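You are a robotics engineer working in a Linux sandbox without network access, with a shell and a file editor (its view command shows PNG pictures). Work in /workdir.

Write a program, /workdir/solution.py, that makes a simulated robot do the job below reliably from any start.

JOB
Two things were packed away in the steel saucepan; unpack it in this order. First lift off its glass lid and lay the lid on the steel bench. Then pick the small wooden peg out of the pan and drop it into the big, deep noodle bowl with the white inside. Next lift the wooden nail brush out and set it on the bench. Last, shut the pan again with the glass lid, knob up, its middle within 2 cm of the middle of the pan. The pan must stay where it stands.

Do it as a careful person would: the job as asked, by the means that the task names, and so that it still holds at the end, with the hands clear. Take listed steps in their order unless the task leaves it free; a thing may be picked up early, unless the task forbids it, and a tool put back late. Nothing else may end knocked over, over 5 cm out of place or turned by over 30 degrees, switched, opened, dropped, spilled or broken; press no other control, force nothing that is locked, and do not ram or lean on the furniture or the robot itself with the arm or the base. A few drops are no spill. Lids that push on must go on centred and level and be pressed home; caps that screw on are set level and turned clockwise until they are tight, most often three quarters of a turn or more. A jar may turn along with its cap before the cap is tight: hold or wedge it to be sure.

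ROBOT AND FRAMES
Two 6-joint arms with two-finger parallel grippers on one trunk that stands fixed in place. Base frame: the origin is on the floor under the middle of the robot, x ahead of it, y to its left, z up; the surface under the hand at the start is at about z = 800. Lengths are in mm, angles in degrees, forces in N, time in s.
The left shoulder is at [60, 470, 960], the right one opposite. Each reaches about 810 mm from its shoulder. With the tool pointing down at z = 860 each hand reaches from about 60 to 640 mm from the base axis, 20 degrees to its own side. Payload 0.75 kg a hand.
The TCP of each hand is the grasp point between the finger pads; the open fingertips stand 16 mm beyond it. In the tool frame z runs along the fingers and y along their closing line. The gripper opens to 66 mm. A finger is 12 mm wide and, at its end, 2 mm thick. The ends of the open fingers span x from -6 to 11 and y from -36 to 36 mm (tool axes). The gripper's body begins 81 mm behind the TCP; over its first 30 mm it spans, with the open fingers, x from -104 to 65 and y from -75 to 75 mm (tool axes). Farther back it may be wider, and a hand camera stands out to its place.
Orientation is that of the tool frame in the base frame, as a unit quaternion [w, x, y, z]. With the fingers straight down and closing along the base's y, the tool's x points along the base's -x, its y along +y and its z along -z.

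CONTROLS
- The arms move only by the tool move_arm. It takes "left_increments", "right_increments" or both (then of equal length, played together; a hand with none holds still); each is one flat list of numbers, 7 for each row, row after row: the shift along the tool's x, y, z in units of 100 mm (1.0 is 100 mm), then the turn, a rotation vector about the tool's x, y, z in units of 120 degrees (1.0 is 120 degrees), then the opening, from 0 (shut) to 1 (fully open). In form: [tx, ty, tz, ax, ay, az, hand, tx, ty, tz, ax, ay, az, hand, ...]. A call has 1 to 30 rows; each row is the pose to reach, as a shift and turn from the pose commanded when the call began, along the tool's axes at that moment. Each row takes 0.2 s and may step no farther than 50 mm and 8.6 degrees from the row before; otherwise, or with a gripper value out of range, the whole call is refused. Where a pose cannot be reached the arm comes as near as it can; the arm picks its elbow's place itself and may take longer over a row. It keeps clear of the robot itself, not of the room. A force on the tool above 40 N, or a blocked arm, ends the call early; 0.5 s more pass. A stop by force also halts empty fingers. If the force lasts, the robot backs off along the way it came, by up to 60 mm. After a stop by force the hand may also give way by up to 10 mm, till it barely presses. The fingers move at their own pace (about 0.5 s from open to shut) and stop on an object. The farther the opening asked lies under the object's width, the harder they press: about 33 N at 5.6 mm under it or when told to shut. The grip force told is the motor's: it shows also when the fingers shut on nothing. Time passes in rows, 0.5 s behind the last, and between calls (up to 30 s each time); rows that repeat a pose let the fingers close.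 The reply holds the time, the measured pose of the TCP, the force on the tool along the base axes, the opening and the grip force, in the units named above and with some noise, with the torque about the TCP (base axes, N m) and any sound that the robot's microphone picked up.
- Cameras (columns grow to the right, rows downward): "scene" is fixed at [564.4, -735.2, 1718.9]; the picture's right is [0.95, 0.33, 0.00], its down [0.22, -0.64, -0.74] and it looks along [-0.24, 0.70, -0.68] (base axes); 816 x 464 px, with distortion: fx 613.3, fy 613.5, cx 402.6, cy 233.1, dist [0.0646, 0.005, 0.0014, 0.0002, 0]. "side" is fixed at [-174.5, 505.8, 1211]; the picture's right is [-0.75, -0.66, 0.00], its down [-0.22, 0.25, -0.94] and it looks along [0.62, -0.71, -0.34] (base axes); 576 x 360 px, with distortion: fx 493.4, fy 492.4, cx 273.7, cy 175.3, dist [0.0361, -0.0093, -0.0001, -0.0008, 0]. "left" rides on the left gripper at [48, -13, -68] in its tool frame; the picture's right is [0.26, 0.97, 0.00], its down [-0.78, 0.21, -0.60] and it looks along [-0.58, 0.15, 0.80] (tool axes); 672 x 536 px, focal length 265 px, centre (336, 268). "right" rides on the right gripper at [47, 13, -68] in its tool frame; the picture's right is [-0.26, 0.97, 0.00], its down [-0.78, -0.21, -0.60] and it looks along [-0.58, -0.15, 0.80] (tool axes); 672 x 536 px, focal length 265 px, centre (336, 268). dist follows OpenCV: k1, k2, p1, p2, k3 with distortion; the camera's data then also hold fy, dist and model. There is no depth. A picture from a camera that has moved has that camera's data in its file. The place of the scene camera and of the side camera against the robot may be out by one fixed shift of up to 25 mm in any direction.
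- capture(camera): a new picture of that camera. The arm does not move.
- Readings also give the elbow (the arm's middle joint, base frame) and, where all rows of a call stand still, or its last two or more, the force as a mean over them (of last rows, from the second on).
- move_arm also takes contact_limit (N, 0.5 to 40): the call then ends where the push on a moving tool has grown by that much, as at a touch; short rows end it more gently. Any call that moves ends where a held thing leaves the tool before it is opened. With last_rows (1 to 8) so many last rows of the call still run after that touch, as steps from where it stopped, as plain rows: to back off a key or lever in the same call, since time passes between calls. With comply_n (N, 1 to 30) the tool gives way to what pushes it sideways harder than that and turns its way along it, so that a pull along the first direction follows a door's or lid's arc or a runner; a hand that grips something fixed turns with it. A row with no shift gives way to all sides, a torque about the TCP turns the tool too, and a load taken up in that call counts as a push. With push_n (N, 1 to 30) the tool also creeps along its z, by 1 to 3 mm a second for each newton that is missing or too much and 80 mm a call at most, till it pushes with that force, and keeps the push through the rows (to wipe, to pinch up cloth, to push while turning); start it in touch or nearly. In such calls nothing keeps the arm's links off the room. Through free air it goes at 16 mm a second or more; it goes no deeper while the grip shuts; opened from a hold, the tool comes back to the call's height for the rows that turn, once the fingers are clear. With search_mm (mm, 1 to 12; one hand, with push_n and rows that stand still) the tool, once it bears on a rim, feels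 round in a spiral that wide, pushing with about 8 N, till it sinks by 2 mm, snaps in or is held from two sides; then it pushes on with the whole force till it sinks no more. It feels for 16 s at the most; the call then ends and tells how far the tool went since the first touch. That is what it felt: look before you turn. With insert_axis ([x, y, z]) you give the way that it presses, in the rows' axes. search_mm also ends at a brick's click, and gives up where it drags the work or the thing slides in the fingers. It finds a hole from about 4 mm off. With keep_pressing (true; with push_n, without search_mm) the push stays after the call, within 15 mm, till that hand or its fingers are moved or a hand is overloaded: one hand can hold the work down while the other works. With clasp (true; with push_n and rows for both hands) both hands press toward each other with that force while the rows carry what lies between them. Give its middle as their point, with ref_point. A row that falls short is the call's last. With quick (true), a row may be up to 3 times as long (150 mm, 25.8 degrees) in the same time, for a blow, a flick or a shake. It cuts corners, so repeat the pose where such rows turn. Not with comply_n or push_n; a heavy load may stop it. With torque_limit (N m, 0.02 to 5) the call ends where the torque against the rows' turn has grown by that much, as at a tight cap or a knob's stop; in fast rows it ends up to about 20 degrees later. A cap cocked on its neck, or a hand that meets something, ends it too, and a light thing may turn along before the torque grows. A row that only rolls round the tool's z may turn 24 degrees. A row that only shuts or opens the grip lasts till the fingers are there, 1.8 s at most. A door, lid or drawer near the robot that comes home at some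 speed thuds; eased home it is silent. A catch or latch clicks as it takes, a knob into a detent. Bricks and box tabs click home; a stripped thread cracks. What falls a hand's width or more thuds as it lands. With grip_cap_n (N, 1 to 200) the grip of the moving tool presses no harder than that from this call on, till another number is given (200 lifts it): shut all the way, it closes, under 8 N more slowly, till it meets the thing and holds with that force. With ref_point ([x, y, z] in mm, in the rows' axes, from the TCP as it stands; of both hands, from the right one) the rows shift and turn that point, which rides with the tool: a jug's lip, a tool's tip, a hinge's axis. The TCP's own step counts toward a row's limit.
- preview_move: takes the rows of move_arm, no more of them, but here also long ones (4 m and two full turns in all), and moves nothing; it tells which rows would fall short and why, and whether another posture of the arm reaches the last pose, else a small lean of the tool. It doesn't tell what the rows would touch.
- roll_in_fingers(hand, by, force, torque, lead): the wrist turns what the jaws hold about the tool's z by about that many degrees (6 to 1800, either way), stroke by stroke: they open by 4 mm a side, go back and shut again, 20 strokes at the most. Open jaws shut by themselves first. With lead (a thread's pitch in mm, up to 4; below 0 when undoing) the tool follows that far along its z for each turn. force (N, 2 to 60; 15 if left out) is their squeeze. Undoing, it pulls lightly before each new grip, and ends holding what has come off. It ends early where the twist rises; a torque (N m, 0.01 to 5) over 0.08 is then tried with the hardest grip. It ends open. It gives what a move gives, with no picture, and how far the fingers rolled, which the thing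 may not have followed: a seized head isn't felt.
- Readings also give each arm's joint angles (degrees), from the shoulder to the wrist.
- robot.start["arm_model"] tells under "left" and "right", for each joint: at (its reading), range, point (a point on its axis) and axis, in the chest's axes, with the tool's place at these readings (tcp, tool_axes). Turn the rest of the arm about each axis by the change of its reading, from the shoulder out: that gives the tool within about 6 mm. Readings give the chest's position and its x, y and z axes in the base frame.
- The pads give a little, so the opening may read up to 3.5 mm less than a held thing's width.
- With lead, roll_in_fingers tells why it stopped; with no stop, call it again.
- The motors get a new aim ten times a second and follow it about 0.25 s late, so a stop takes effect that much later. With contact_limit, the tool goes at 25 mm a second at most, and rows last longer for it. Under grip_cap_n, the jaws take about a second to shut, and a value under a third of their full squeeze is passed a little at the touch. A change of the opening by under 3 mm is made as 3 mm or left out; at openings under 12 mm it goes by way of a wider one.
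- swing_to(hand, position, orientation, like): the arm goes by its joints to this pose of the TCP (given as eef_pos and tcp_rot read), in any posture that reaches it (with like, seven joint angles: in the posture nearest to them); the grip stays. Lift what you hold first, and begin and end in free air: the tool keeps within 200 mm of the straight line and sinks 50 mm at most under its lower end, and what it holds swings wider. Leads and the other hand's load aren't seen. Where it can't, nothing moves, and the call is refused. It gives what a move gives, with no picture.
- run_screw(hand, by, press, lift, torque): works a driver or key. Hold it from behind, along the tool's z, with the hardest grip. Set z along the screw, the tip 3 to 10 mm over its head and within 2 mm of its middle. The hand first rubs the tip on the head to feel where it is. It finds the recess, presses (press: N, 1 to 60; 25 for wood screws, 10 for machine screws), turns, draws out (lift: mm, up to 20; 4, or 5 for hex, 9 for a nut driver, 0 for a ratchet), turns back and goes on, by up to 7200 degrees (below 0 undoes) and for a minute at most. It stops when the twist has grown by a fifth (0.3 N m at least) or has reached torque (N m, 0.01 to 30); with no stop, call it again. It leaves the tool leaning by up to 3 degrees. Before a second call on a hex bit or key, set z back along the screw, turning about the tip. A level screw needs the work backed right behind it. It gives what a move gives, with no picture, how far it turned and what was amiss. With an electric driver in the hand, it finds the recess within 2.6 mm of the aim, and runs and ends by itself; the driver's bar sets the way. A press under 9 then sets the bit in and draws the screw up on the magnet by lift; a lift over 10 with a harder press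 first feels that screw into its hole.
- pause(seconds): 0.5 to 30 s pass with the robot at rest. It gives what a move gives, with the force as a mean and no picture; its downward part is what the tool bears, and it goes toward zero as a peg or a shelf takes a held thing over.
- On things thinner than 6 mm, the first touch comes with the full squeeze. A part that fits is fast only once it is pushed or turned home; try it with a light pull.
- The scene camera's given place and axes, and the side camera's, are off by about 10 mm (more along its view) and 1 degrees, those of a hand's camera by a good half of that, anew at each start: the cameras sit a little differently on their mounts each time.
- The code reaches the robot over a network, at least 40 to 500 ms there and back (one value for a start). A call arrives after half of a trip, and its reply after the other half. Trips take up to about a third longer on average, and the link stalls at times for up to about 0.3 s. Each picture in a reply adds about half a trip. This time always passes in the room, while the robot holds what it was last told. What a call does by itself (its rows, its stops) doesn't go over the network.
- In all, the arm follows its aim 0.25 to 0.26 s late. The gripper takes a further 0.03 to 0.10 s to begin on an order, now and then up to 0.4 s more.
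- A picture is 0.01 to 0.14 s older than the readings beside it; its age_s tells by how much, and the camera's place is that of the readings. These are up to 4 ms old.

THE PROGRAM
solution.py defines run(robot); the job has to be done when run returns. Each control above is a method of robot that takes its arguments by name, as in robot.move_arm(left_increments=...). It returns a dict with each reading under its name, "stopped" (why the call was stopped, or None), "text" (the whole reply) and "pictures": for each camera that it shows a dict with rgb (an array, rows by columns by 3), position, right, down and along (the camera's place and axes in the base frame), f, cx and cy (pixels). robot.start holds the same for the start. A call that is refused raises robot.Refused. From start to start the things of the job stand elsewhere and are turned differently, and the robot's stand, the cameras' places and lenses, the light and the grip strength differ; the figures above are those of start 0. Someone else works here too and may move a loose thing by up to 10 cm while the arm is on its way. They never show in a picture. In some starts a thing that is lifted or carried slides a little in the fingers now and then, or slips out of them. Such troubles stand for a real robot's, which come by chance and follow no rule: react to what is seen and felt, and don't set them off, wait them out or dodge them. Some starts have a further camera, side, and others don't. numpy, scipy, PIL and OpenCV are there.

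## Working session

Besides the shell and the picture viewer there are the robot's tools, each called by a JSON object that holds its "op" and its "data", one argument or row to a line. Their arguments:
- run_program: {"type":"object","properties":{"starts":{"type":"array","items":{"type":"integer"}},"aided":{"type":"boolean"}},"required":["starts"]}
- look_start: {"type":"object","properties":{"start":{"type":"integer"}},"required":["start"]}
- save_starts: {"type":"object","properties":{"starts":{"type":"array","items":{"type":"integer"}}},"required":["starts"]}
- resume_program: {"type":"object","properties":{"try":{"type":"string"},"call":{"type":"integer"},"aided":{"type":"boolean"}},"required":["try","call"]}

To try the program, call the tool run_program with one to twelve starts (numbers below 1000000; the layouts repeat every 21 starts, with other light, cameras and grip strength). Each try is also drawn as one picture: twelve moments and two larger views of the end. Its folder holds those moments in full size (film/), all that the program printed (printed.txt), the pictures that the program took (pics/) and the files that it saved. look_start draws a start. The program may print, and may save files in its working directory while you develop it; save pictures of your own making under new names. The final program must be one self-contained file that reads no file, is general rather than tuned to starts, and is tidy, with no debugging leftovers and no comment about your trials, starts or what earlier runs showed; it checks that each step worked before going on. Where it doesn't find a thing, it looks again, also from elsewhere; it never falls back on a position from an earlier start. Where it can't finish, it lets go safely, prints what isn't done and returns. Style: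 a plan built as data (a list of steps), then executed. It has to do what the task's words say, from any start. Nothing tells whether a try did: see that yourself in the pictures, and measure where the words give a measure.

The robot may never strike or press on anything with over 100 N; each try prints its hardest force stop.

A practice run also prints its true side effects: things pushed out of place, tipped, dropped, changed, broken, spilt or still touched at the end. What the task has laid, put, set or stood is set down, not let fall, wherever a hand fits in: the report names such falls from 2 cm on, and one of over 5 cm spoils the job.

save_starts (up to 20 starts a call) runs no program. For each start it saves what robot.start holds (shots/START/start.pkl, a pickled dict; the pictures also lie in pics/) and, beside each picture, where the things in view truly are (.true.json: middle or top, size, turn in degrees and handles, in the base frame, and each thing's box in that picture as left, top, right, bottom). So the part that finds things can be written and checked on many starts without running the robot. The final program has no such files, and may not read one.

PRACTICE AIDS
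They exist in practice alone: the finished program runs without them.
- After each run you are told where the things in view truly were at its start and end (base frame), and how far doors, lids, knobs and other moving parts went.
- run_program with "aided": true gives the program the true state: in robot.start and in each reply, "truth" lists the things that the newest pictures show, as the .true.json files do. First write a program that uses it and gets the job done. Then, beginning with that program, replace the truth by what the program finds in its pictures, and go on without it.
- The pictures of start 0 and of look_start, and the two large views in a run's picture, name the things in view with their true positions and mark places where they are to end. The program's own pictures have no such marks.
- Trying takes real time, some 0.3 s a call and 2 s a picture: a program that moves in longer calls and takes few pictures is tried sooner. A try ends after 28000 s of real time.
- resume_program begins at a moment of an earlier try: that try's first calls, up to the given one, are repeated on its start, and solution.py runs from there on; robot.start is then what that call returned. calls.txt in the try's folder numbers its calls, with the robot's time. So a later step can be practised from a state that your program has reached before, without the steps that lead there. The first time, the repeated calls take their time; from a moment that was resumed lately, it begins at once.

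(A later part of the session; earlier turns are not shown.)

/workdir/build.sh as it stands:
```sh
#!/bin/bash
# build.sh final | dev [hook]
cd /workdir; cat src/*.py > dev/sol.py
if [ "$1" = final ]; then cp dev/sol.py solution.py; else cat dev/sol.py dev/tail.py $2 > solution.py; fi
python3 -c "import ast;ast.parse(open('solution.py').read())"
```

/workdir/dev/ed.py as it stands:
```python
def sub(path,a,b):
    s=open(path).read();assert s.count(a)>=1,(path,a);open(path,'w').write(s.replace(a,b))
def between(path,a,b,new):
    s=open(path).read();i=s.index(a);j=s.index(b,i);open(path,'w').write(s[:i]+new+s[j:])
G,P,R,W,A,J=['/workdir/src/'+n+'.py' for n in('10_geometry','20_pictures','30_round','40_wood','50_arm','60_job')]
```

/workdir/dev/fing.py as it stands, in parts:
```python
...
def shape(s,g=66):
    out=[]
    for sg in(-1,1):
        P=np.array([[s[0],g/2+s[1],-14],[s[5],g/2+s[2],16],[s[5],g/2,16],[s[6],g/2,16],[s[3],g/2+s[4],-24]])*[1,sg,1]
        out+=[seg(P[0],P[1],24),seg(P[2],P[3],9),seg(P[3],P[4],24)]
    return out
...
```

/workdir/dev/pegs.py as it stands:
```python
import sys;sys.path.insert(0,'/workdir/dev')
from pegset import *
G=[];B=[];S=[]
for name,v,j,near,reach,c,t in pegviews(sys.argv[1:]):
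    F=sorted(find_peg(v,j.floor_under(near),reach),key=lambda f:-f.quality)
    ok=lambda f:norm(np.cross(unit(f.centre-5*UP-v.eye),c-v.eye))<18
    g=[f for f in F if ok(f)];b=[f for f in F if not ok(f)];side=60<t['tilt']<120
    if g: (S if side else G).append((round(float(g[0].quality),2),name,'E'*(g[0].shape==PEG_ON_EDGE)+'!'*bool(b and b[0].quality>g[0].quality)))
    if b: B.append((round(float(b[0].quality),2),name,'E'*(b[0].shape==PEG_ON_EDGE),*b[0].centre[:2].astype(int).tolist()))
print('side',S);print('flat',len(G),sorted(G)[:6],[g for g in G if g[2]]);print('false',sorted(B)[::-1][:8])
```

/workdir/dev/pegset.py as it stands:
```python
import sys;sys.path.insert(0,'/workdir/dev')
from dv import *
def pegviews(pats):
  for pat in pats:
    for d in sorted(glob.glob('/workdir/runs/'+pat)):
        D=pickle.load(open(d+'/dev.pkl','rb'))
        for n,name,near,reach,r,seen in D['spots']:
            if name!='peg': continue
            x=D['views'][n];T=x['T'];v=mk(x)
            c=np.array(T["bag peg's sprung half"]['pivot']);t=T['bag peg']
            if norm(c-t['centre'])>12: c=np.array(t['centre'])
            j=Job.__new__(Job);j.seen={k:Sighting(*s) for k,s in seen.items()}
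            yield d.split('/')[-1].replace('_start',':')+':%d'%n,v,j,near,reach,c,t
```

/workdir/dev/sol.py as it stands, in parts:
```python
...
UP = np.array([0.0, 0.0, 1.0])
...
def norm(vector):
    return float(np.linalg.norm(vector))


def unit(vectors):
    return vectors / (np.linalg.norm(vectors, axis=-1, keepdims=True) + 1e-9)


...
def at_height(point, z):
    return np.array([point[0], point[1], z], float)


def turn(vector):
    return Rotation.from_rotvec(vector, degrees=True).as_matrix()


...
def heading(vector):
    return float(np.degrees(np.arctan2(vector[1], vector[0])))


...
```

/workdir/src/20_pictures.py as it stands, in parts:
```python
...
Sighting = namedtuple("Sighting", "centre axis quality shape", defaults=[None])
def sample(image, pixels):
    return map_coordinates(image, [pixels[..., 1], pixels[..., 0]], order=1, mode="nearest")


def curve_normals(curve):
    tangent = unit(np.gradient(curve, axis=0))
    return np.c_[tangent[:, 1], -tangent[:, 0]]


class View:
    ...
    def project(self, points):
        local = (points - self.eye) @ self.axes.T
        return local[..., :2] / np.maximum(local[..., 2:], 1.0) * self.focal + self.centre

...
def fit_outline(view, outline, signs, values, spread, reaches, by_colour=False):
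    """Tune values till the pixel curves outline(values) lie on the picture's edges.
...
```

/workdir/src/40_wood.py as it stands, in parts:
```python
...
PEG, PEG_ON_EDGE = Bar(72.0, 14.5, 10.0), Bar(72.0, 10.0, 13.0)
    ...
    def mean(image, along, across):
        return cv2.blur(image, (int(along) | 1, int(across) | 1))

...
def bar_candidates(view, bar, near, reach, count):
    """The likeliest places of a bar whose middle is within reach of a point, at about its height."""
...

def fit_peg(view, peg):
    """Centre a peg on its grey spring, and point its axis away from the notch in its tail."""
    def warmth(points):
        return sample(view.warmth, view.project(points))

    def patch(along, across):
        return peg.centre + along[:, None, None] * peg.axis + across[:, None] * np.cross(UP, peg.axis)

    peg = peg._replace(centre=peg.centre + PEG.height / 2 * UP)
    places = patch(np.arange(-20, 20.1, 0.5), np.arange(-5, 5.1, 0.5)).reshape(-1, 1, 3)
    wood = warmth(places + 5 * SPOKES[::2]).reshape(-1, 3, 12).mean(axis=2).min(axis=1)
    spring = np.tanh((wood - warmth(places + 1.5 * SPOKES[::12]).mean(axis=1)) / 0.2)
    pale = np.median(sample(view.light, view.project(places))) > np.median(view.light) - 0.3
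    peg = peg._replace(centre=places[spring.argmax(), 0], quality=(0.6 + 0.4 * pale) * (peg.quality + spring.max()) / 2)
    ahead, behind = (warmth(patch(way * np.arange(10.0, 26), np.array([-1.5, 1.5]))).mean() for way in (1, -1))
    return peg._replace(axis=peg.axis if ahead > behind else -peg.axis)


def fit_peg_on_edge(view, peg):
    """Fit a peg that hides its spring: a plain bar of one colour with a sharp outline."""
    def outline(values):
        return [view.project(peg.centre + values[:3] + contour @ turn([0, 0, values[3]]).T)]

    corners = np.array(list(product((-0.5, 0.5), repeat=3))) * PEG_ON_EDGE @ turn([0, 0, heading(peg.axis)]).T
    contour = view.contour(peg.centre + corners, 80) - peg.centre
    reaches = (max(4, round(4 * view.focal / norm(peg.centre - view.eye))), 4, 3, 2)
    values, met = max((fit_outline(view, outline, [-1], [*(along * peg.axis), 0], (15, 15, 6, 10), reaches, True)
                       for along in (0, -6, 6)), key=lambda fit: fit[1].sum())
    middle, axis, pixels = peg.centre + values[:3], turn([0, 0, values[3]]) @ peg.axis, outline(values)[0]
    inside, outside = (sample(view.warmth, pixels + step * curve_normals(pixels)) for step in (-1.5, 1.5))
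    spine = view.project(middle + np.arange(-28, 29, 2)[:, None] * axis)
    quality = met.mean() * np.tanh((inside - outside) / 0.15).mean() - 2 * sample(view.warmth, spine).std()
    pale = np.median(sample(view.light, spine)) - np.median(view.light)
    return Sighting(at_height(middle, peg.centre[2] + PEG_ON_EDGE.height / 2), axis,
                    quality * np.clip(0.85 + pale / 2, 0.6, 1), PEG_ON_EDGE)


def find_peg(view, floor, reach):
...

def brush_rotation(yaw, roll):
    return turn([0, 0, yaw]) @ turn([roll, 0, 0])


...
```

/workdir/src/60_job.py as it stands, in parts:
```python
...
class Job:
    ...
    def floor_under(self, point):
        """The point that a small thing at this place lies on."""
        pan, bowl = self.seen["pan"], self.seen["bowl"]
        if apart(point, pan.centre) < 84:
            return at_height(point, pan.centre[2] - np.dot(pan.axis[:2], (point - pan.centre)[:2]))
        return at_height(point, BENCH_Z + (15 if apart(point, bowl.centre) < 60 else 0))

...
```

```bash
cd /workdir && sed -n 1,290p src/60_job.py
```

```text
# ---------------------------------------------------------------- the job

PAN_FLOOR_Z = BENCH_Z + 9
PAN_DEPTH = 90.0
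BOWL_RIM_Z = BENCH_Z + 85
KNOB_OVER_FOOT = 53.0
KNOB_OVER_PAN_FLOOR = 135.5
TRAVEL_Z = BENCH_Z + 190  # at this height an empty hand clears all that stands on the bench's front
EASY_DROP_REACH, UTMOST_DROP_REACH = 750.0, 795.0  # from the shoulder to the bowl's middle
LIFTING_SPEED, CARRYING_SPEED = 40.0, 100.0
ATTEMPTS = 9
MOST_ROLLS = 5

LEAST_QUALITY = {"lid": 0.62, "pan": 0.6, "bowl": 0.75, "peg": 0.35, "brush": 0.56}
LEAST_QUALITY_ELSEWHERE = 0.62

# The opening to come down with, how deep the fingertips go under the sighted point, the slant
# that they may have, the gaps that the thing leaves when held, how far its foot is under the
# sighted point, and the room it needs.
Grip = namedtuple("Grip", "opening depth slant gaps foot room")
GRIPS = {LID_RINGS: Grip(FULL_GAP, 12.5, 5, (30, 44), KNOB_OVER_FOOT, 105.0),
         PEG: Grip(32.0, 8.0, 12, (5, 21), PEG.height, 48.0),
         PEG_ON_EDGE: Grip(30.0, 11.0, 12, (5, 21), PEG_ON_EDGE.height, 48.0),
         UPRIGHT: Grip(52.0, 20.0, 24, (24, 46), BRUSH_HEIGHT, 68.0),
         ON_SIDE: Grip(50.0, 18.0, 20, (24, 46), BRUSH_HEIGHT, 68.0),
         ON_BACK: Grip(44.0, 13.0, 14, (18, 46), BRUSH_HEIGHT, 68.0)}

# An upright cone that the hand must keep off: the middle and the radius of its top, and by how much
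# it narrows for each mm downward. Where it narrows at all it is a vessel, open from above.
Obstacle = namedtuple("Obstacle", "top radius flare")

# A tool pose, how awkward it is, and by how much the hand clears the obstacles in it.
Pose = namedtuple("Pose", "position rotation cost room")


def clearance(points, target, obstacle):
    """Distance of the points from an obstacle, below zero where they cut into it."""
    over = points[..., 2] - obstacle.top[2]
    out = (np.linalg.norm(points[..., :2] - obstacle.top[:2], axis=-1)
           - obstacle.radius - obstacle.flare * np.minimum(over, 0))
    if obstacle.flare and apart(target, obstacle.top) < obstacle.radius - 8:
        out = -6 - out
    return np.hypot(np.maximum(out, 0), np.maximum(over, 0)) + np.minimum(np.maximum(out, over), 0)


class Job:
    """What has been seen of the things, and the actions that the plan is made of."""

    def __init__(self, robot):
        self.robot = robot
        self.arms = [Arm(robot, "left"), Arm(robot, "right")]
        self.seen = {}
        self.put_at = {}
        self.picked_at = None
        self.rolls = 0

    # Choosing arms and poses.

    def nearest_arm(self, point):
        return min(self.arms, key=lambda arm: apart(arm.shoulder, point))

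    def other_arm(self, arm):
        return self.arms[1 - self.arms.index(arm)]

    def grip(self, name):
        return GRIPS[self.seen[name].shape]

    def obstacles(self, but):
        found = []
        for name, (centre, axis, _, _) in self.seen.items():
            if name == but:
                continue
            if name == "pan":
                found.append(Obstacle(centre + PAN_DEPTH * unit(axis + UP), 90, 0.04))
            elif name == "bowl":
                found.append(Obstacle(centre, 95, 0.35))
            elif name == "lid":
                found += [Obstacle(centre + 6 * axis, 20, 0), Obstacle(centre - 28 * axis, 90, 0)]
            elif name == "brush":
                found += [Obstacle(centre + along * axis, 17, 0) for along in (-30, -15, 0, 15, 30)]
        return found

    def hand_pose(self, arm, name, tips, yaws, rise, slant=30, upward=-UP):
        """The handiest tool pose with the fingertips at one of some points, best the first.

        It keeps off the other things, is in reach also when raised by rise, has one fingertip over
        the other by little more than the angle slant, and the tool's direction upward near the vertical.
        """
        tips = np.reshape(tips, (-1, 1, 1, 3))
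        bearing = arm.bearing(tips[0, 0, 0])
        leans = np.array([lean * direction(bearing - 90 + way) for lean in range(0, 77, 4)
                          for way in (range(0, 360, 20) if 0 < lean < 30 else [0])])
        rotations = turn(leans)[:, None] @ np.array([hand_rotation(yaw) for yaw in yaws])
        positions = tips - rotations @ TIP
        hull = positions[..., None, :] + hand_hull(self.grip(name).opening) @ rotations.swapaxes(-1, -2)
        room = np.min([clearance(hull, tips[0, 0, 0], obstacle).min(axis=-1) for obstacle in self.obstacles(name)], axis=0)
        twist, slants = abs(wrap(np.array(yaws) - bearing)), np.degrees(np.arcsin(abs(rotations[..., 2, 1])))
        cost = (np.degrees(np.arccos(np.clip(rotations[..., 2, :] @ upward, -1, 1))) / 10
                + twist / 120 + np.maximum(twist - 150, 0)
                + 1.5 * slants / slant + np.maximum(slants - slant, 0) / 2
                + np.linalg.norm(tips - tips[0], axis=-1) / 8
                + np.maximum(arm.strain(positions, rotations), arm.strain(positions + rise * UP, rotations)) / 2
                + np.maximum(9 - room, 0) ** 2 / 12)
        best = np.unravel_index(cost.argmin(), cost.shape)
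        return Pose(positions[best], rotations[best[1:]], cost[best], room[best])

    # Getting about.

    def rise(self, arm, height=TRAVEL_Z, speed=150.0):
        """Go straight up, and near the top draw in as far as the arm's reach demands."""
        if arm.position[2] < height - 8:
            above = at_height(arm.position, height)
            inward = 1.2 * max(arm.overreach(above, arm.rotation) - 10, 0) * direction(arm.bearing(above))
            if norm(inward) > 0 and arm.position[2] < BENCH_Z + 110:
                arm.move(at_height(above, BENCH_Z + 130), speed=speed)
            arm.settle(above - inward, speed=speed, within=8)

    def park(self, arm):
        rest = np.array([250.0, arm.shoulder[1], BENCH_Z + 290])
        if norm(arm.position - rest) > 30:
            self.rise(arm)
            arm.move(rest, DOWN)

    def look_at(self, arm, point, distance):
        """Take a picture with the tool aimed at a point from a distance, as upright as it reaches."""
        self.park(self.other_arm(arm))
        for lean in range(0, 51, 3):
            rotation = turn(lean * direction(arm.bearing(point) - 90)) @ DOWN
            position = point - distance * rotation[:, 2]
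            position[2] = max(position[2], TRAVEL_Z)
            if arm.overreach(position, rotation) <= 0:
                break
        self.rise(arm)
        if not arm.holding:
            arm.gap_asked = FULL_GAP
        if norm(position - arm.position) > 15 or norm(turn_vector(rotation @ arm.rotation.T)) > 6:
            arm.move(position, rotation)
        return arm.look()

    # Finding things.

    def floor_under(self, point):
        """The point that a small thing at this place lies on."""
        pan, bowl = self.seen["pan"], self.seen["bowl"]
        if apart(point, pan.centre) < 84:
            return at_height(point, pan.centre[2] - np.dot(pan.axis[:2], (point - pan.centre)[:2]))
        return at_height(point, BENCH_Z + (15 if apart(point, bowl.centre) < 60 else 0))

    def fits(self, view, name, near, reach):
        if name == "lid":
            heights = (PAN_FLOOR_Z + KNOB_OVER_PAN_FLOOR, BENCH_Z + KNOB_OVER_FOOT)
            return [fit for z in heights if z < view.eye[2] - 70
                    for fit in find_round(view, LID_RINGS, at_height(near, z), reach, lean=10)]
        if name == "pan":  # the shut lid told its axis better than its own rim does
            axis = self.seen["pan"].axis
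            return [fit._replace(axis=axis) if angle_between(fit.axis, axis) < 3 else fit
                    for fit in find_round(view, PAN_RINGS, at_height(near, PAN_FLOOR_Z), reach, lean=5)]
        if name == "bowl":
            return [fit for fit in find_round(view, BOWL_RINGS, at_height(near, BOWL_RIM_Z), reach, lean=4)
                    if is_white_inside(view, fit) and apart(fit.centre, self.seen["pan"].centre) > 150]
        return {"peg": find_peg, "brush": find_brush}[name](view, self.floor_under(near), reach)

    def spot(self, view, name, near, reach, least=0.0):
        """Look for a thing in a picture, within reach of a place. Notes and returns what is found."""
        def merit(fit):
            last = self.seen.get(name)
            return fit.quality + 0.07 * bool(last and last.shape == fit.shape and norm(last.centre - fit.centre) < 12)

        best = max(self.fits(view, name, near, reach), key=merit, default=None)
        if best is None or best.quality < max(least, LEAST_QUALITY[name]):
            return None
        self.seen[name] = best
        return best

    def has_moved(self, arm, name):
        before = self.seen[name].centre
        self.spot(arm.look(), name, before, 130)
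        return apart(before, self.seen[name].centre) > 20

    def locate(self, name):
        """Find a thing, first where it is expected and then all along the bench. Returns the view of it."""
        places = [np.array([x, y, BENCH_Z]) for x in (370, 460) for y in (150, -150, 380, -380, 0, 580, -580)]
        expected = self.seen.get(name, self.seen["pan"] if name in ("peg", "brush") else None)
        if expected:
            view = self.look_at(self.nearest_arm(expected.centre), expected.centre, 170)
            if self.spot(view, name, expected.centre, 140):
                return view
            places.sort(key=lambda place: apart(place, expected.centre))
        elif name == "bowl":
            places.sort(key=lambda place: apart(place, self.seen["pan"].centre) < 120)
        for place in places:
            view = self.look_at(self.nearest_arm(place), place, 320)
            if self.spot(view, name, place, 220, LEAST_QUALITY_ELSEWHERE):
                return view
        raise Unfinished(f"the {name} is nowhere to be seen")

    def level_hand(self, name):
        """Learn how a hand is tilted from how a thing seems to drift as the hand draws away from it."""
        for _ in range(3):
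            self.locate(name)
            arm, hands, things = self.nearest_arm(self.seen[name].centre), [], []
            for distance in (250, 0, 250):
                near = self.seen[name].centre
                if self.spot(self.look_at(arm, near, distance), name, near, 60):
                    hands.append(arm.position)
                    things.append(self.seen[name].centre)
            if len(things) == 3 and apart(things[0], things[2]) < 6:
                travel = hands[2] - hands[1]
                arm.true_up(travel - (things[2] - things[1]), travel)
                return

    def free_spots(self, arm, middle, room):
        """Bare places on the bench around the middle, with the room to spare at each."""
        points, radii = bench_room(self.look_at(arm, at_height(middle, BENCH_Z), 330), middle, 330)
        points, radii = points[::5, ::5].reshape(-1, 3), radii[::5, ::5].ravel()
        for obstacle in self.obstacles(None):
            radii = np.minimum(radii, np.linalg.norm((points - obstacle.top)[:, :2], axis=1) - obstacle.radius)
        return points[radii >= room], radii[radii >= room] - room

    def bench_spot(self, arm, name):
        """A bare place for a thing near the pan, well within the arm's reach."""
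        if name in self.put_at and apart(self.put_at[name], self.seen[name].centre) < 130:
            return self.put_at[name]
        pan = self.seen["pan"].centre
        middles = [pan + [ahead, aside * arm.outward, 0] for ahead, aside in ((0, 290), (30, 490), (50, 280), (0, -150))]
        for middle in sorted(middles, key=lambda middle: apart(middle, self.seen["lid"].centre) < 110):
            points, spare = self.free_spots(arm, middle, self.grip(name).room)
            choices = [(apart(point, pan) - 4 * min(extra, 130 - self.grip(name).room), tuple(point))
                       for point, extra in zip(points, spare) if apart(point, arm.shoulder) < 500 and point[0] > pan[0]]
            if choices:
                return np.array(min(choices)[1])
        raise Unfinished(f"the bench has no room for the {name}")

    def relay_spot(self, giver, taker):
        """A bare place where one arm can lay the peg down for the other, and the yaws for that, if any."""
        for ahead, aside in ((0, 0), (60, 90)):
            middle = np.array([self.seen["pan"].centre[0] + ahead, aside * taker.outward, 0])
            points, spare = self.free_spots(taker, middle, GRIPS[PEG].room)
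            choices = []
            for (point, extra), swing in product(list(zip(points, spare))[::3], (0, 60, -60)):
                if max(apart(point, arm.shoulder) for arm in self.arms) < 700:
                    yaws = taker.bearing(point) + swing, taker.bearing(point) + swing + 180
                    giving = self.hand_pose(giver, "peg", point, yaws, 135)
                    taking = self.hand_pose(taker, "peg", point, yaws, 110, GRIPS[PEG].slant)
                    if min(giving.room, taking.room) > 6:
                        choices.append((giving.cost + taking.cost - min(extra, 25) / 8, tuple(point), yaws))
            if choices:
                return np.array(min(choices)[1]), min(choices)[2]
        return None

    def pan_under_lid(self, view):
        """The pan's floor as seen through the lid, and how far from it the lid's axis would have it."""
        lid = self.seen["lid"]
        foot = lid.centre - KNOB_OVER_PAN_FLOOR * lid.axis
        floor = fit_round(view, PAN_RINGS[:1], foot, lid.axis, lean=2)
        return floor._replace(axis=lid.axis), foot - floor.centre

    def place_of(self, name):
        """Look for a thing and tell where it rests: in or on the pan, in the bowl or on the bench."""
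        view = self.locate(name)
        thing, pan, bowl = self.seen[name], self.seen["pan"], self.seen["bowl"]
        if name != "lid":
            if apart(thing.centre, pan.centre) < 84:
                return "pan"
            return "bowl" if apart(thing.centre, bowl.centre) < 70 else "bench"
        if thing.centre[2] < BENCH_Z + KNOB_OVER_FOOT + 15:
            return "bench" if angle_between(thing.axis, UP) < 8 else None
        floor, misfit = self.pan_under_lid(view)
        if floor.quality > 0.5 and norm(misfit) < 6:
            return "pan"
        # A lid that rides on the rim shows that the rim lies farther the other way than was thought.
        self.seen["pan"] = pan._replace(axis=unit(PAN_DEPTH * pan.axis - 1.5 * unit(at_height(misfit, 0))))
        return None

    # Handling things.

    def grasp_pose(self, arm, name, swing=180):
        """The tool pose to grip a thing in, turned by at most swing from how the hand is now."""
        thing, depth, now = self.seen[name], self.grip(name).depth, hand_yaw(arm.rotation)
        if name == "lid":
            return self.hand_pose(arm, name, thing.centre - depth * thing.axis, (0,), 60)[:2]
        tips = [thing.centre - depth * UP + along * thing.axis + across * np.cross(UP, thing.axis)
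                for along in ((3, 12, 21) if thing.shape == PEG else (0, -10, 10, -20, 20)) for across in (0, -3, 3)]
        yaws = [yaw for yaw in heading(thing.axis) + np.array([0, 180]) if abs(wrap(yaw - now)) <= swing]
        return self.hand_pose(arm, name, tips, yaws, 110, self.grip(name).slant)[:2]

    def check_hold(self, arm, name):
        least, most = self.grip(name).gaps
        if not least <= arm.gap <= most:
            raise Setback(f"the {name} is not in the fingers")
```

```bash
cd /workdir && sed -n 291,560p src/60_job.py; cat dev/h_drop.py
```

```text
    def close_in(self, arm, name):
        """Come near a thing in two stages, looking again at each. Returns the pose to grip it in."""
        position, rotation = self.grasp_pose(arm, name)
        high, near = max(BENCH_Z + 150, position[2] + 85), False
        for _ in range(10):
            over = self.grip(name).depth + 28 if near else high - position[2]
            arm.gap_asked = self.grip(name).opening
            arm.settle(position + over * rotation[:, 2] / rotation[2, 2], rotation, within=3)
            view, pan = arm.look(), self.seen["pan"].centre
            if name != "lid" and not near and apart(position, pan) < 100:
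                self.spot(view, "pan", pan, 40)
                if name == "peg":
                    self.spot(view, "brush", pan, 60)
            if not self.spot(view, name, self.seen[name].centre, 130):
                raise Setback(f"the {name} is no longer where it was")
            before, (position, rotation) = position + rotation @ TIP, self.grasp_pose(arm, name, swing=90)
            shift = apart(before, position + rotation @ TIP)
            if shift > 20 or norm(turn_vector(rotation @ arm.rotation.T)) > 25:
                self.rise(arm, high)
                (position, rotation), near = self.grasp_pose(arm, name), False
            elif near and shift < 7:
                return position, rotation
            else:
                near = True
        raise Setback(f"the {name} is not seen in one steady place")

    def pick(self, arm, name):
        """Grip a thing and lift it over the pan's rim. Returns which way is up on it, in the tool frame."""
        self.park(self.other_arm(arm))
        self.rise(arm)
        position, rotation = self.close_in(arm, name)
        grip, way = self.grip(name), rotation[:, 2]
        arm.settle(position - (grip.depth + 15) * way, rotation, speed=60, within=1.5)
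        arm.move(position - (grip.depth + 6) * way, rotation, speed=30)
        to_floor = grip.foot - grip.depth < 5
        if arm.touch_down(position + 14 * to_floor * way, way):
            if arm.position[2] > position[2] + 15:
                raise Setback(f"the fingers met something before they were round the {name}")
            arm.settle(arm.position + 1.5 * UP, rotation, speed=5, within=1.2)
        arm.set_gap(0)
        arm.holding, self.picked_at = name, (arm.position, arm.rotation)
        self.check_hold(arm, name)
        upward = arm.rotation.T @ self.seen[name].axis if name == "lid" else unit(arm.rotation[2] * [1, 0, 1])
        if name == "peg":
            self.draw_out_peg(arm)
        self.rise(arm, self.carrying_height(name), speed=LIFTING_SPEED)
        self.check_hold(arm, name)
        return upward

    def draw_out_peg(self, arm):
        """Where the held peg's end is under the brush's wood, slide it out, as far as the pan's wall allows."""
        peg, brush = self.seen["peg"], self.seen["brush"]
        for half in (PEG.length / 2 * peg.axis, -PEG.length / 2 * peg.axis):
            along, across, _ = abs((peg.centre + half - brush.centre) @ brush_rotation(heading(brush.axis), 0))
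            slack = min(6, PAN_RINGS[0].radius - 5 - apart(peg.centre - half, self.seen["pan"].centre))
            if along < 52 and across < 24 and slack > 2:
                arm.move(arm.position + 3 * UP - slack * unit(half), speed=15)
                return

    def carrying_height(self, name):
        return PAN_FLOOR_Z + PAN_DEPTH + 42 + max(self.grip(name).foot - self.grip(name).depth, 15)

    def carry(self, arm, position, rotation):
        """Take the held thing to above a tool pose."""
        height = self.carrying_height(arm.holding)
        self.rise(arm, height, speed=LIFTING_SPEED)
        arm.settle(at_height(position, height), rotation, speed=CARRYING_SPEED, within=6)
        self.check_hold(arm, arm.holding)

    def let_go(self, arm):
        name, arm.holding = arm.holding, None
        self.seen[name] = self.seen[name]._replace(centre=arm.position + arm.rotation @ TIP + self.grip(name).depth * UP)
        arm.set_gap(self.grip(name).opening)
        self.rise(arm, max(TRAVEL_Z, arm.position[2] + 45))

    def lower(self, arm, position, rotation, doubt):
        """Lower the held thing till it rests, within about doubt of a tool pose."""
        arm.move(position + doubt * UP, rotation, speed=90)
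        touched = arm.touch_down(position - 22 * UP)
        self.check_hold(arm, arm.holding)
        if not touched:
            raise Setback(f"the {arm.holding} met nothing to rest on")

    def put_on_bench(self, arm, name, spot=None, yaws=(0, -45, 45, -90, 90)):
        spot = self.bench_spot(arm, name) if spot is None else spot
        upward = self.pick(arm, name)
        if self.seen[name].shape in (ON_SIDE, ON_BACK) and angle_between(upward, -UP) < 6:
            self.roll_onto_bench(arm, spot)
        else:
            tips = spot + (self.grip(name).foot - self.grip(name).depth) * UP
            position, rotation = self.hand_pose(arm, name, tips, yaws, 135, upward=upward)[:2]
            self.carry(arm, position, rotation)
            self.lower(arm, position, rotation, doubt=18)
            self.let_go(arm)
        self.put_at[name] = spot

    def roll_onto_bench(self, arm, spot):
        """Give the fallen brush a quarter turn: set it down on an edge, and tip it over as the fingers slide off."""
        brush, way = self.seen["brush"], direction(arm.bearing(spot) + 55 * arm.outward)
        yaw = heading(way) - 90 * arm.outward
        if brush.shape == ON_SIDE:
            yaw = hand_yaw(arm.rotation) + heading(way) - heading(np.cross(UP, brush.axis))
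        rotation = hand_rotation(yaw, turn(56 * np.cross(UP, way)) @ -UP)
        position = spot + 24 * UP - rotation @ TIP
        self.carry(arm, position, rotation)
        self.lower(arm, position, rotation, doubt=18)
        arm.holding, self.rolls = None, self.rolls + 1
        self.seen["brush"] = brush._replace(centre=spot + BRUSH_HEIGHT * UP)
        arm.set_gap(arm.gap + 7)
        for distance in (8, 8, 8, 16):
            arm.move(arm.position + distance * way, speed=15)
        self.rise(arm)

    def drop_pose(self, arm):
        """The tool pose as low over the bowl's middle as the arm reaches."""
        bowl = self.seen["bowl"].centre
        tips = [at_height(bowl - short * direction(arm.bearing(bowl)), BOWL_RIM_Z + height)
                for height in range(-25, 70, 10) for short in (0, 12, 24, 34)]
        return self.hand_pose(arm, "peg", tips, (arm.bearing(bowl),), 20)

    def put_in_bowl(self, arm, name):
        """Drop a thing into the bowl; where that is out of the arm's reach, pass it to the other arm."""
        bowl, thing = self.seen["bowl"].centre, self.seen[name].centre
        if apart(thing, bowl) < 70:
            return
        taker = self.nearest_arm(bowl)
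        if apart(thing, self.seen["pan"].centre) > 84 and apart(thing, taker.shoulder) < 700:
            arm = taker
        relay = apart(bowl, arm.shoulder) > EASY_DROP_REACH and self.relay_spot(arm, taker)
        if relay:
            self.put_on_bench(arm, name, *relay)
            return
        if apart(bowl, arm.shoulder) > UTMOST_DROP_REACH:
            raise Unfinished(f"the bench has no room to pass the {name} from hand to hand")
        self.pick(arm, name)
        if not self.spot(self.look_at(arm, bowl, 170), "bowl", bowl, 140):
            self.locate("bowl")
            self.park(self.other_arm(arm))
        for _ in range(4):
            bowl = self.seen["bowl"].centre
            if apart(bowl, arm.shoulder) > UTMOST_DROP_REACH:
                raise Setback("the bowl has been moved out of reach")
            self.carry(arm, *self.drop_pose(arm)[:2])
            if not self.has_moved(arm, "bowl"):
                arm.settle(*self.drop_pose(arm)[:2], speed=CARRYING_SPEED, within=6)
                if not self.has_moved(arm, "bowl"):
                    break
        else:
            raise Setback("the bowl is not seen in one steady place")
        self.check_hold(arm, name)
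        self.let_go(arm)
        self.seen[name] = self.seen[name]._replace(centre=at_height(self.seen["bowl"].centre, BENCH_Z + 60))

    def put_on_pan(self, arm, name):
        """Line the held lid up with the pan in the hand's picture, and seat it."""
        self.locate("pan")
        upward = self.pick(arm, name)
        pan, knob = self.seen["pan"], TIP - self.grip(name).depth * UP  # knob and upward are in the tool frame
        for stage in range(7):
            tilt = turn_between(arm.rotation @ upward, pan.axis)
            rotation = tilt @ arm.rotation
            position = pan.centre + KNOB_OVER_PAN_FLOOR * pan.axis - rotation @ knob
            if stage == 0:
                self.carry(arm, position, rotation)
            elif stage > 1 and apart(position, arm.position) < 2 and norm(turn_vector(tilt)) < 1.5:
                break
            else:
                arm.settle(position + 22 * UP, rotation, speed=40, within=1.5)
            view = arm.look()
            lid = fit_round(view, LID_RINGS, arm.position + arm.rotation @ knob, arm.rotation @ upward, lean=15)
            floor = fit_round(view, PAN_RINGS, pan.centre, pan.axis, lean=1)
            if min(lid.quality, floor.quality) < 0.4:
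                raise Setback("the lid and the pan are not seen one over the other")
            knob, upward = arm.rotation.T @ (lid.centre - arm.position), arm.rotation.T @ lid.axis
            pan = pan._replace(centre=floor.centre)
        self.lower(arm, position, rotation, doubt=14)
        self.let_go(arm)

    def recover(self):
        """Leave the hands empty and in free air; what one still holds goes back where it came from."""
        for arm in self.arms:
            if arm.holding:
                position, rotation = self.picked_at
                arm.set_gap(0)
                if arm.gap > 4 and norm(arm.position - position) > 6:
                    if apart(arm.position, position) > 15:
                        self.rise(arm, self.carrying_height(arm.holding))
                        arm.settle(at_height(position, arm.position[2]), rotation, speed=100)
                    arm.touch_down(position - 12 * UP)
                self.let_go(arm)
            self.rise(arm)

    # The actions of the plan. Each tells whether it is seen to have worked.

    def find_pan(self):
        self.level_hand("lid")
        self.seen["pan"], _ = self.pan_under_lid(self.locate("lid"))
        return True

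    def find_bowl(self):
        self.level_hand("bowl")
        return self.find("bowl")

    def find(self, name):
        return self.locate(name) is not None

    def bring(self, name, goal):
        put = {"bench": self.put_on_bench, "bowl": self.put_in_bowl, "pan": self.put_on_pan}[goal]
        self.locate(name)
        put(self.nearest_arm(self.seen[name].centre), name)
        return self.place_of(name) == goal

    def stand_brush(self):
        if not self.bring("brush", "bench"):
            return False
        if self.seen["brush"].shape != UPRIGHT:
            print("The nail brush is on the bench, but not on its bristles")
            return self.rolls >= MOST_ROLLS
        return True

    def withdraw(self):
        for arm in self.arms:
            self.park(arm)
        return True

    def carry_out(self, step):
        """Try a step again and again till it has worked. Tells whether it did."""
        for _ in range(ATTEMPTS):
            try:
                self.recover()
                if step.action(self, *step.arguments):
                    print(f"Done: {step.words}")
                    return True
            except (Setback, self.robot.Refused) as setback:
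                print(f"Trying again: {setback}")
            except Unfinished as trouble:
                print(f"Stopped: {trouble}")
                break
        return False


Step = namedtuple("Step", "words action arguments")

PLAN = [
    Step("find the pan", Job.find_pan, ()),
    Step("find the bowl", Job.find_bowl, ()),
    Step("lay the lid on the bench", Job.bring, ("lid", "bench")),
    Step("see how the nail brush lies in the pan", Job.find, ("brush",)),
    Step("drop the peg into the bowl", Job.bring, ("peg", "bowl")),
    Step("set the nail brush on the bench", Job.stand_brush, ()),
    Step("shut the pan with the lid", Job.bring, ("lid", "pan")),
]
LAST_STEP = Step("take the hands clear", Job.withdraw, ())


def run(robot):
    job = Job(robot)
    left = list(dropwhile(job.carry_out, PLAN))
    if not job.carry_out(LAST_STEP):
        left.append(LAST_STEP)
    if left:
        print("Not done: " + "; ".join(step.words for step in left))

def _hook(spy,wrapm):
    rng=np.random.default_rng(int(abs(np.sum(spy.start['left_eef_pos'])*10+np.sum(spy.start['left_ft_force'])*1000))+_SEED)
    left=dict(_DROPS);st=dict(n=None)
    def held(r,a,g):
        if g==0 and not a.holding: st['n']=int(rng.integers(*_ROWS))
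    wrapm(Arm,'set_gap',held)
    play=Arm.play
    def p2(a,aims):
        if a.holding and left.get(a.holding) and st['n'] is not None and a.gap>4:
            if st['n']<len(aims):
                n=max(st['n'],1);st['n']=None;left[a.holding]-=1
                play(a,aims[:n]);a.gap_asked=a.gap+12;play(a,(aims+aims[-1:]*3)[n:n+3]);a.gap_asked=0;play(a,[a.aim()]*4)
                t=spy.T[_NAMES[a.holding]];print('The DROP #%d'%(len(spy.log)-1),a.holding,np.array(t['centre']).astype(int),t.get('yaw'),t.get('tilt'))
                raise Setback('x')
            st['n']-=len(aims)
        play(a,aims)
    Arm.play=p2
```

```bash
cd /workdir && cp -r src src_v3 && python3 - <<'E'
import sys;sys.path.insert(0,'dev')
from ed import *
between(W,'def fit_peg(view, peg):','def brush_rotation','''def fit_peg(view, peg):
    """Fit the peg to a likely place, with its axis pointing away from the notch in its tail."""
    def outline(values):
        return [view.project(peg.centre + values[:3] + contour @ turn([0, 0, values[3]]).T)]

    def spine(way):
        return view.project(middle + np.arange(7, 30, 2)[:, None] * way)

    corners = np.array(list(product((-0.5, 0.5), repeat=3))) * peg.shape @ turn([0, 0, heading(peg.axis)]).T
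    contour = view.contour(peg.centre + corners, 80) - peg.centre
    scale = view.focal / norm(peg.centre - view.eye)
    reaches = (max(4, round(4 * scale)), 4, 3, 2)
    values, met = max((fit_outline(view, outline, [-1], [*(along * peg.axis), 0], (15, 15, 6, 10), reaches, True)
                       for along in (0, -6, 6)), key=lambda fit: fit[1].sum())
    middle, axis, pixels = peg.centre + values[:3], turn([0, 0, values[3]]) @ peg.axis, outline(values)[0]
    outward = max(1.5, scale) * curve_normals(pixels)
    contrast = np.tanh((sample(view.warmth, pixels - outward) - sample(view.warmth, pixels + outward)) / 0.15)
    axis = max(axis, -axis, key=lambda way: sample(view.warmth, spine(way)).mean())
    quality = (peg.quality + met.mean() + contrast.mean()) / 3 - unlike_wood(view, spine(axis))
    return Sighting(at_height(middle, peg.centre[2] + peg.shape.height / 2), axis, quality, peg.shape)


def unlike_wood(view, pixels):
    """How far some pixels are from having the one even colour of pale wood."""
    warmth = sample(view.warmth, pixels)
    red, green = (np.log(sample(view.rgb[..., channel], pixels) + 20) for channel in (0, 1))
    hue = np.median((red - green) / np.maximum(warmth, 0.01))
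    return warmth.std() + 4 * max(abs(hue - 0.37) - 0.08, 0) + 2 * max(np.median(warmth) - 0.78, 0)


def find_peg(view, floor, reach):
    """Fits of the peg's top, where it lies within reach of a point on a floor."""
    return [fit_peg(view, peg) for bar in (PEG, PEG_ON_EDGE)
            for peg in bar_candidates(view, bar, floor + bar.height / 2 * UP, reach, 4)]


''')
sub(J,'"peg": 0.35','"peg": 0.55')
E
./build.sh dev; time python3 dev/pegs.py '020*' '017*' '016*' '014*'
```

```text
side [(0.87, '020:23:29', 'E'), (0.91, '020:23:30', 'E'), (0.76, '020:23:31', 'E'), (0.93, '020:23:32', 'E'), (0.72, '020:23:33', 'E'), (0.86, '020:23:34', 'E'), (0.53, '020:23:35', 'E!'), (0.86, '020:23:36', 'E'), (0.9, '020:24:22', 'E'), (0.72, '020:24:23', 'E'), (0.36, '020:24:24', 'E!'), (0.35, '020:24:33', 'E!'), (0.65, '020:24:37', 'E'), (0.92, '020:26:22', 'E'), (0.77, '020:26:23', 'E')]
flat 118 [(0.6, '016:9:22', ''), (0.62, '016:15:22', ''), (0.62, '016:19:21', ''), (0.63, '016:18:22', ''), (0.63, '016:19:22', ''), (0.63, '017:27:20', '')] []
false [(0.61, '020:23:44', '', 576, 675), (0.61, '020:23:32', 'E', 293, 153), (0.57, '020:23:46', '', 365, -546), (0.57, '020:23:45', 'E', 361, -541), (0.57, '020:23:36', 'E', 294, 156), (0.56, '020:24:34', '', 361, -543), (0.56, '020:23:35', 'E', 302, 153), (0.55, '020:24:36', '', 362, -544)]
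real	1m57.720s
user	2m17.574s
sys	0m9.237s
```

```bash
cd /workdir && cat dev/pegshow.py; python3 dev/pegshow.py 020:23:35 020:24:24 020:24:33 020:23:32 016:9:22 016:15:22
```

```text
import sys;sys.path.insert(0,'/workdir/dev')
from pegset import *
want=sys.argv[1:];ims=[]
for name,v,j,near,reach,c,t in pegviews(sorted({'%s_start%s'%tuple(w.split(':')[:2]) for w in want})):
    if name not in want: continue
    F=sorted(find_peg(v,j.floor_under(near),reach),key=lambda f:-f.quality)[:2]
    m=F[0].centre;p=v.project(m);r=265*70/((m-v.eye)@v.axes[2]);k=150/r
    im=cv2.warpAffine(v.raw,np.array([[k,0,150-p[0]*k],[0,k,150-p[1]*k]]),(300,300),flags=cv2.INTER_CUBIC)
    for f,col in zip(F,((0,255,0),(0,0,255))):
        n=np.cross(UP,f.axis);b=f.shape
        poly(im,(v.project(np.array([f.centre+i*36*f.axis+j*b.width/2*n for i,j in((1,1),(1,-1),(-1,-1),(-1,1))]))-p)*k+150,col,closed=True)
    ims.append(lab(im,name+' '+' '.join('%.2f'%f.quality+'E'*(f.shape!=PEG) for f in F)))
save('/workdir/v/a.png',sheet(ims,4))
```

View /workdir/v/a.png

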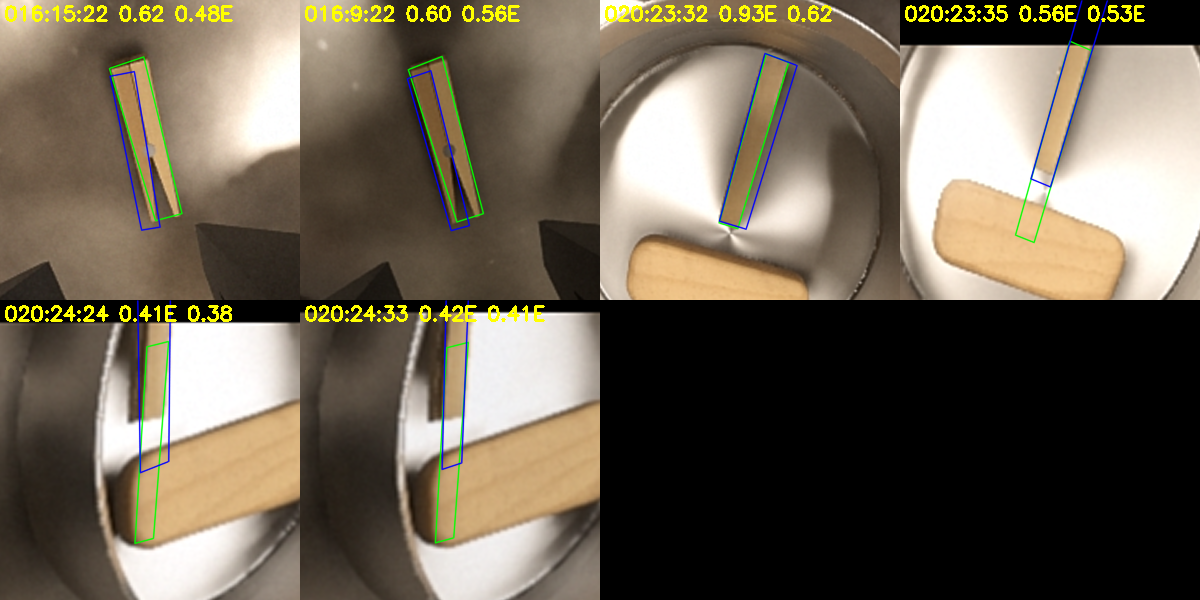

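```bash
cd /workdir && cat > /tmp/t2.py <<'E'
import sys;sys.path.insert(0,'/workdir/dev')
from pegset import *
B=[];O=[]
for name,v,j,near,reach,c,t in pegviews(['020*','017*','016*']):
    if reach>150: continue
    F=sorted(find_peg(v,j.floor_under(near),reach),key=lambda f:-f.quality)
    br=j.seen['brush']
    for f in F:
        if norm(np.cross(unit(f.centre-5*UP-v.eye),c-v.eye))<45: continue
        p=v.eye+(f.centre-v.eye)*(br.centre[2]-8-v.eye[2])/(f.centre-v.eye)[2]
        al,ac,_=abs((p-br.centre)@brush_rotation(heading(br.axis),0))
        (B if al<55 and ac<28 else O).append((round(float(f.quality),2),name,'E'*(f.shape!=PEG),*f.centre[:2].astype(int).tolist()))
print('brush',sorted(B)[::-1][:8]);print('other',sorted(O)[::-1][:8])
E
python3 /tmp/t2.py; python3 dev/bars.py '01[47]*' brush 2>&1 | tail -8 | cut -c1-600
```

```text
brush [(0.47, '020:23:34', 'E', 339, 167), (0.39, '020:23:28', 'E', 329, 141), (0.37, '020:23:27', '', 330, 145), (0.31, '020:23:28', 'E', 330, 171), (0.31, '020:23:24', 'E', 333, 169), (0.31, '020:23:22', 'E', 334, 158), (0.3, '020:23:28', '', 331, 144), (0.29, '020:23:22', '', 335, 172)]
other [(0.55, '020:24:19', 'E', 295, 77), (0.52, '020:24:19', 'E', 312, 70), (0.48, '020:23:26', 'E', 239, 137), (0.47, '020:23:29', 'E', 232, 164), (0.46, '020:24:22', 'E', 240, 128), (0.44, '020:24:19', '', 300, 77), (0.43, '020:26:22', 'E', 296, 299), (0.43, '020:23:26', 'E', 236, 151)]
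_start9 0:0.81(-3,-2,1;4)x0.65s 2:0.79(4,-1,2;4)x0.51s 3:0.70(4,1,2;5)x0.50s 4:0.89(1,-1,0;4)x0.74s 5:0.80(-4,-2,-3;4)x0.61s 6:0.80(-4,0,-2;5)x0.55s 7:0.91(3,2,1;4)x0.66s 8:0.73(-3,-2,-3;4)x0.55s 9:0.80(-3,-1,-2;4)x0.50s 10:0.83(1,-1,1;3)x0.67s 11:0.80(2,3,1;4)x0.66s 12:0.79(1,4,1;4)x0.53s 13:0.85(1,-1,0;3)x0.71s 14:0.61(-5,-18,-3;-175)x0.61s 15:0.80(-3,-1,-2;4)x0.48s 16:0.88(2,-1,0;3)x0.75s 17:0.78(-4,-3,-4;4)x0.53s 18:0.78(-3,0,-3;4)x0.53 19:0.92(3,2,1;4)x0.68s 20:0.57(-3,-3,-2;4)x0.58s 21:0.85(2,2,1;4)x0.70s 22:0.87(2,2,1;4)x0.63s 23:0.77(2,4,1;4)x0.49s 24:0.87(2,-1,0;4)x0.76s 25:0.59(-5,-1
start18 15:0.79(-4,-4,3;0)x0.51 17:0.66(-3,-4,3;1)x0.44 22:0.93(-3,-4,1;0)x0.59s 24:0.97(-3,-4,1;0)x0.44 25:0.92(-2,-5,1;0)x0.52s 26: 27:0.79(3,-3,1;0)x0.48s 29:0.78(1,0,1;0)x0.36 30:0.69(-1,3,1;0)x0.37s 31:0.90(2,0,0;0)x0.70s 32:0.89(2,0,0;0)x0.66s 33:0.94(2,-1,0;0)x0.73s 34:0.92(1,0,0;0)x0.51s 35:0.93(2,-1,0;0)x0.54s
start19 15:0.81(0,2,2;1)x0.49s 17:0.77(0,3,-1;0)x0.42 22:0.93(1,2,0;1)x0.57s 24:0.97(1,1,-1;1)x0.61s 25:0.92(1,2,-1;1)x0.48s 26:0.90(2,-1,0;1)x0.41s
start22 15:0.90(0,0,0;-1)x0.51 18:0.77(-1,0,0;-1)x0.44s 27:0.89(0,1,-1;0)x0.58s 29:0.95(-1,-1,-2;-1)x0.60s 30:0.86(-2,-2,0;-1)x0.49s 31:0.87(-1,1,0;-179)x0.68s 33:0.91(-2,-2,0;178)x0.66s 34:0.92(-2,-1,0;178)x0.63s 35:0.92(1,0,-1;178)x0.57s 36:0.90(1,0,-1;178)x0.56s 37:0.89(-1,1,0;178)x0.69s 38:0.81(-1,0,3;178)x0.71s 39:0.90(0,0,-1;-1)x0.53s
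start27 15:0.79(-5,-4,-2;-1)x0.45s 18:0.74(-4,-4,-2;-1)x0.47 27:0.93(-4,-5,0;0)x0.55s 29:0.98(-3,-5,0;0)x0.60s 30:0.94(-3,-5,0;0)x0.51s 31:0.94(2,1,-2;0)x0.63s
start29 15:0.82(-1,-1,0;1)x0.46s 18:0.75(-1,0,0;0)x0.44s 27:0.94(0,0,0;1)x0.46s 29:0.91(-1,-3,-2;0)x0.49s 30:0.93(-1,-2,-1;0)x0.52s 31:0.85(1,1,1;1)x0.39s
start30 15:0.80(-5,-1,2;4)x0.48 17:0.65(-4,0,-1;3)x0.50s 22:0.94(-4,-3,0;4)x0.51 24:0.96(-4,-4,0;4)x0.41s 25:0.93(-4,-2,1;4)x0.46 26:0.91(4,-3,-2;3)x0.60s
start33 15:0.81(2,2,-1;0)x0.44s 17:0.56(0,17,2;0)x0.49 22:0.92(3,2,-1;0)x0.62s 24:0.95(2,1,-2;0)x0.62s 25:0.92(1,1,-2;0)x0.55s 26:0.95(3,2,1;0)x0.65s 28:0.93(1,2,-2;0)x0.49s 29:0.89(0,1,0;0)x0.53s 30:0.95(-1,0,1;0)x0.61s
```

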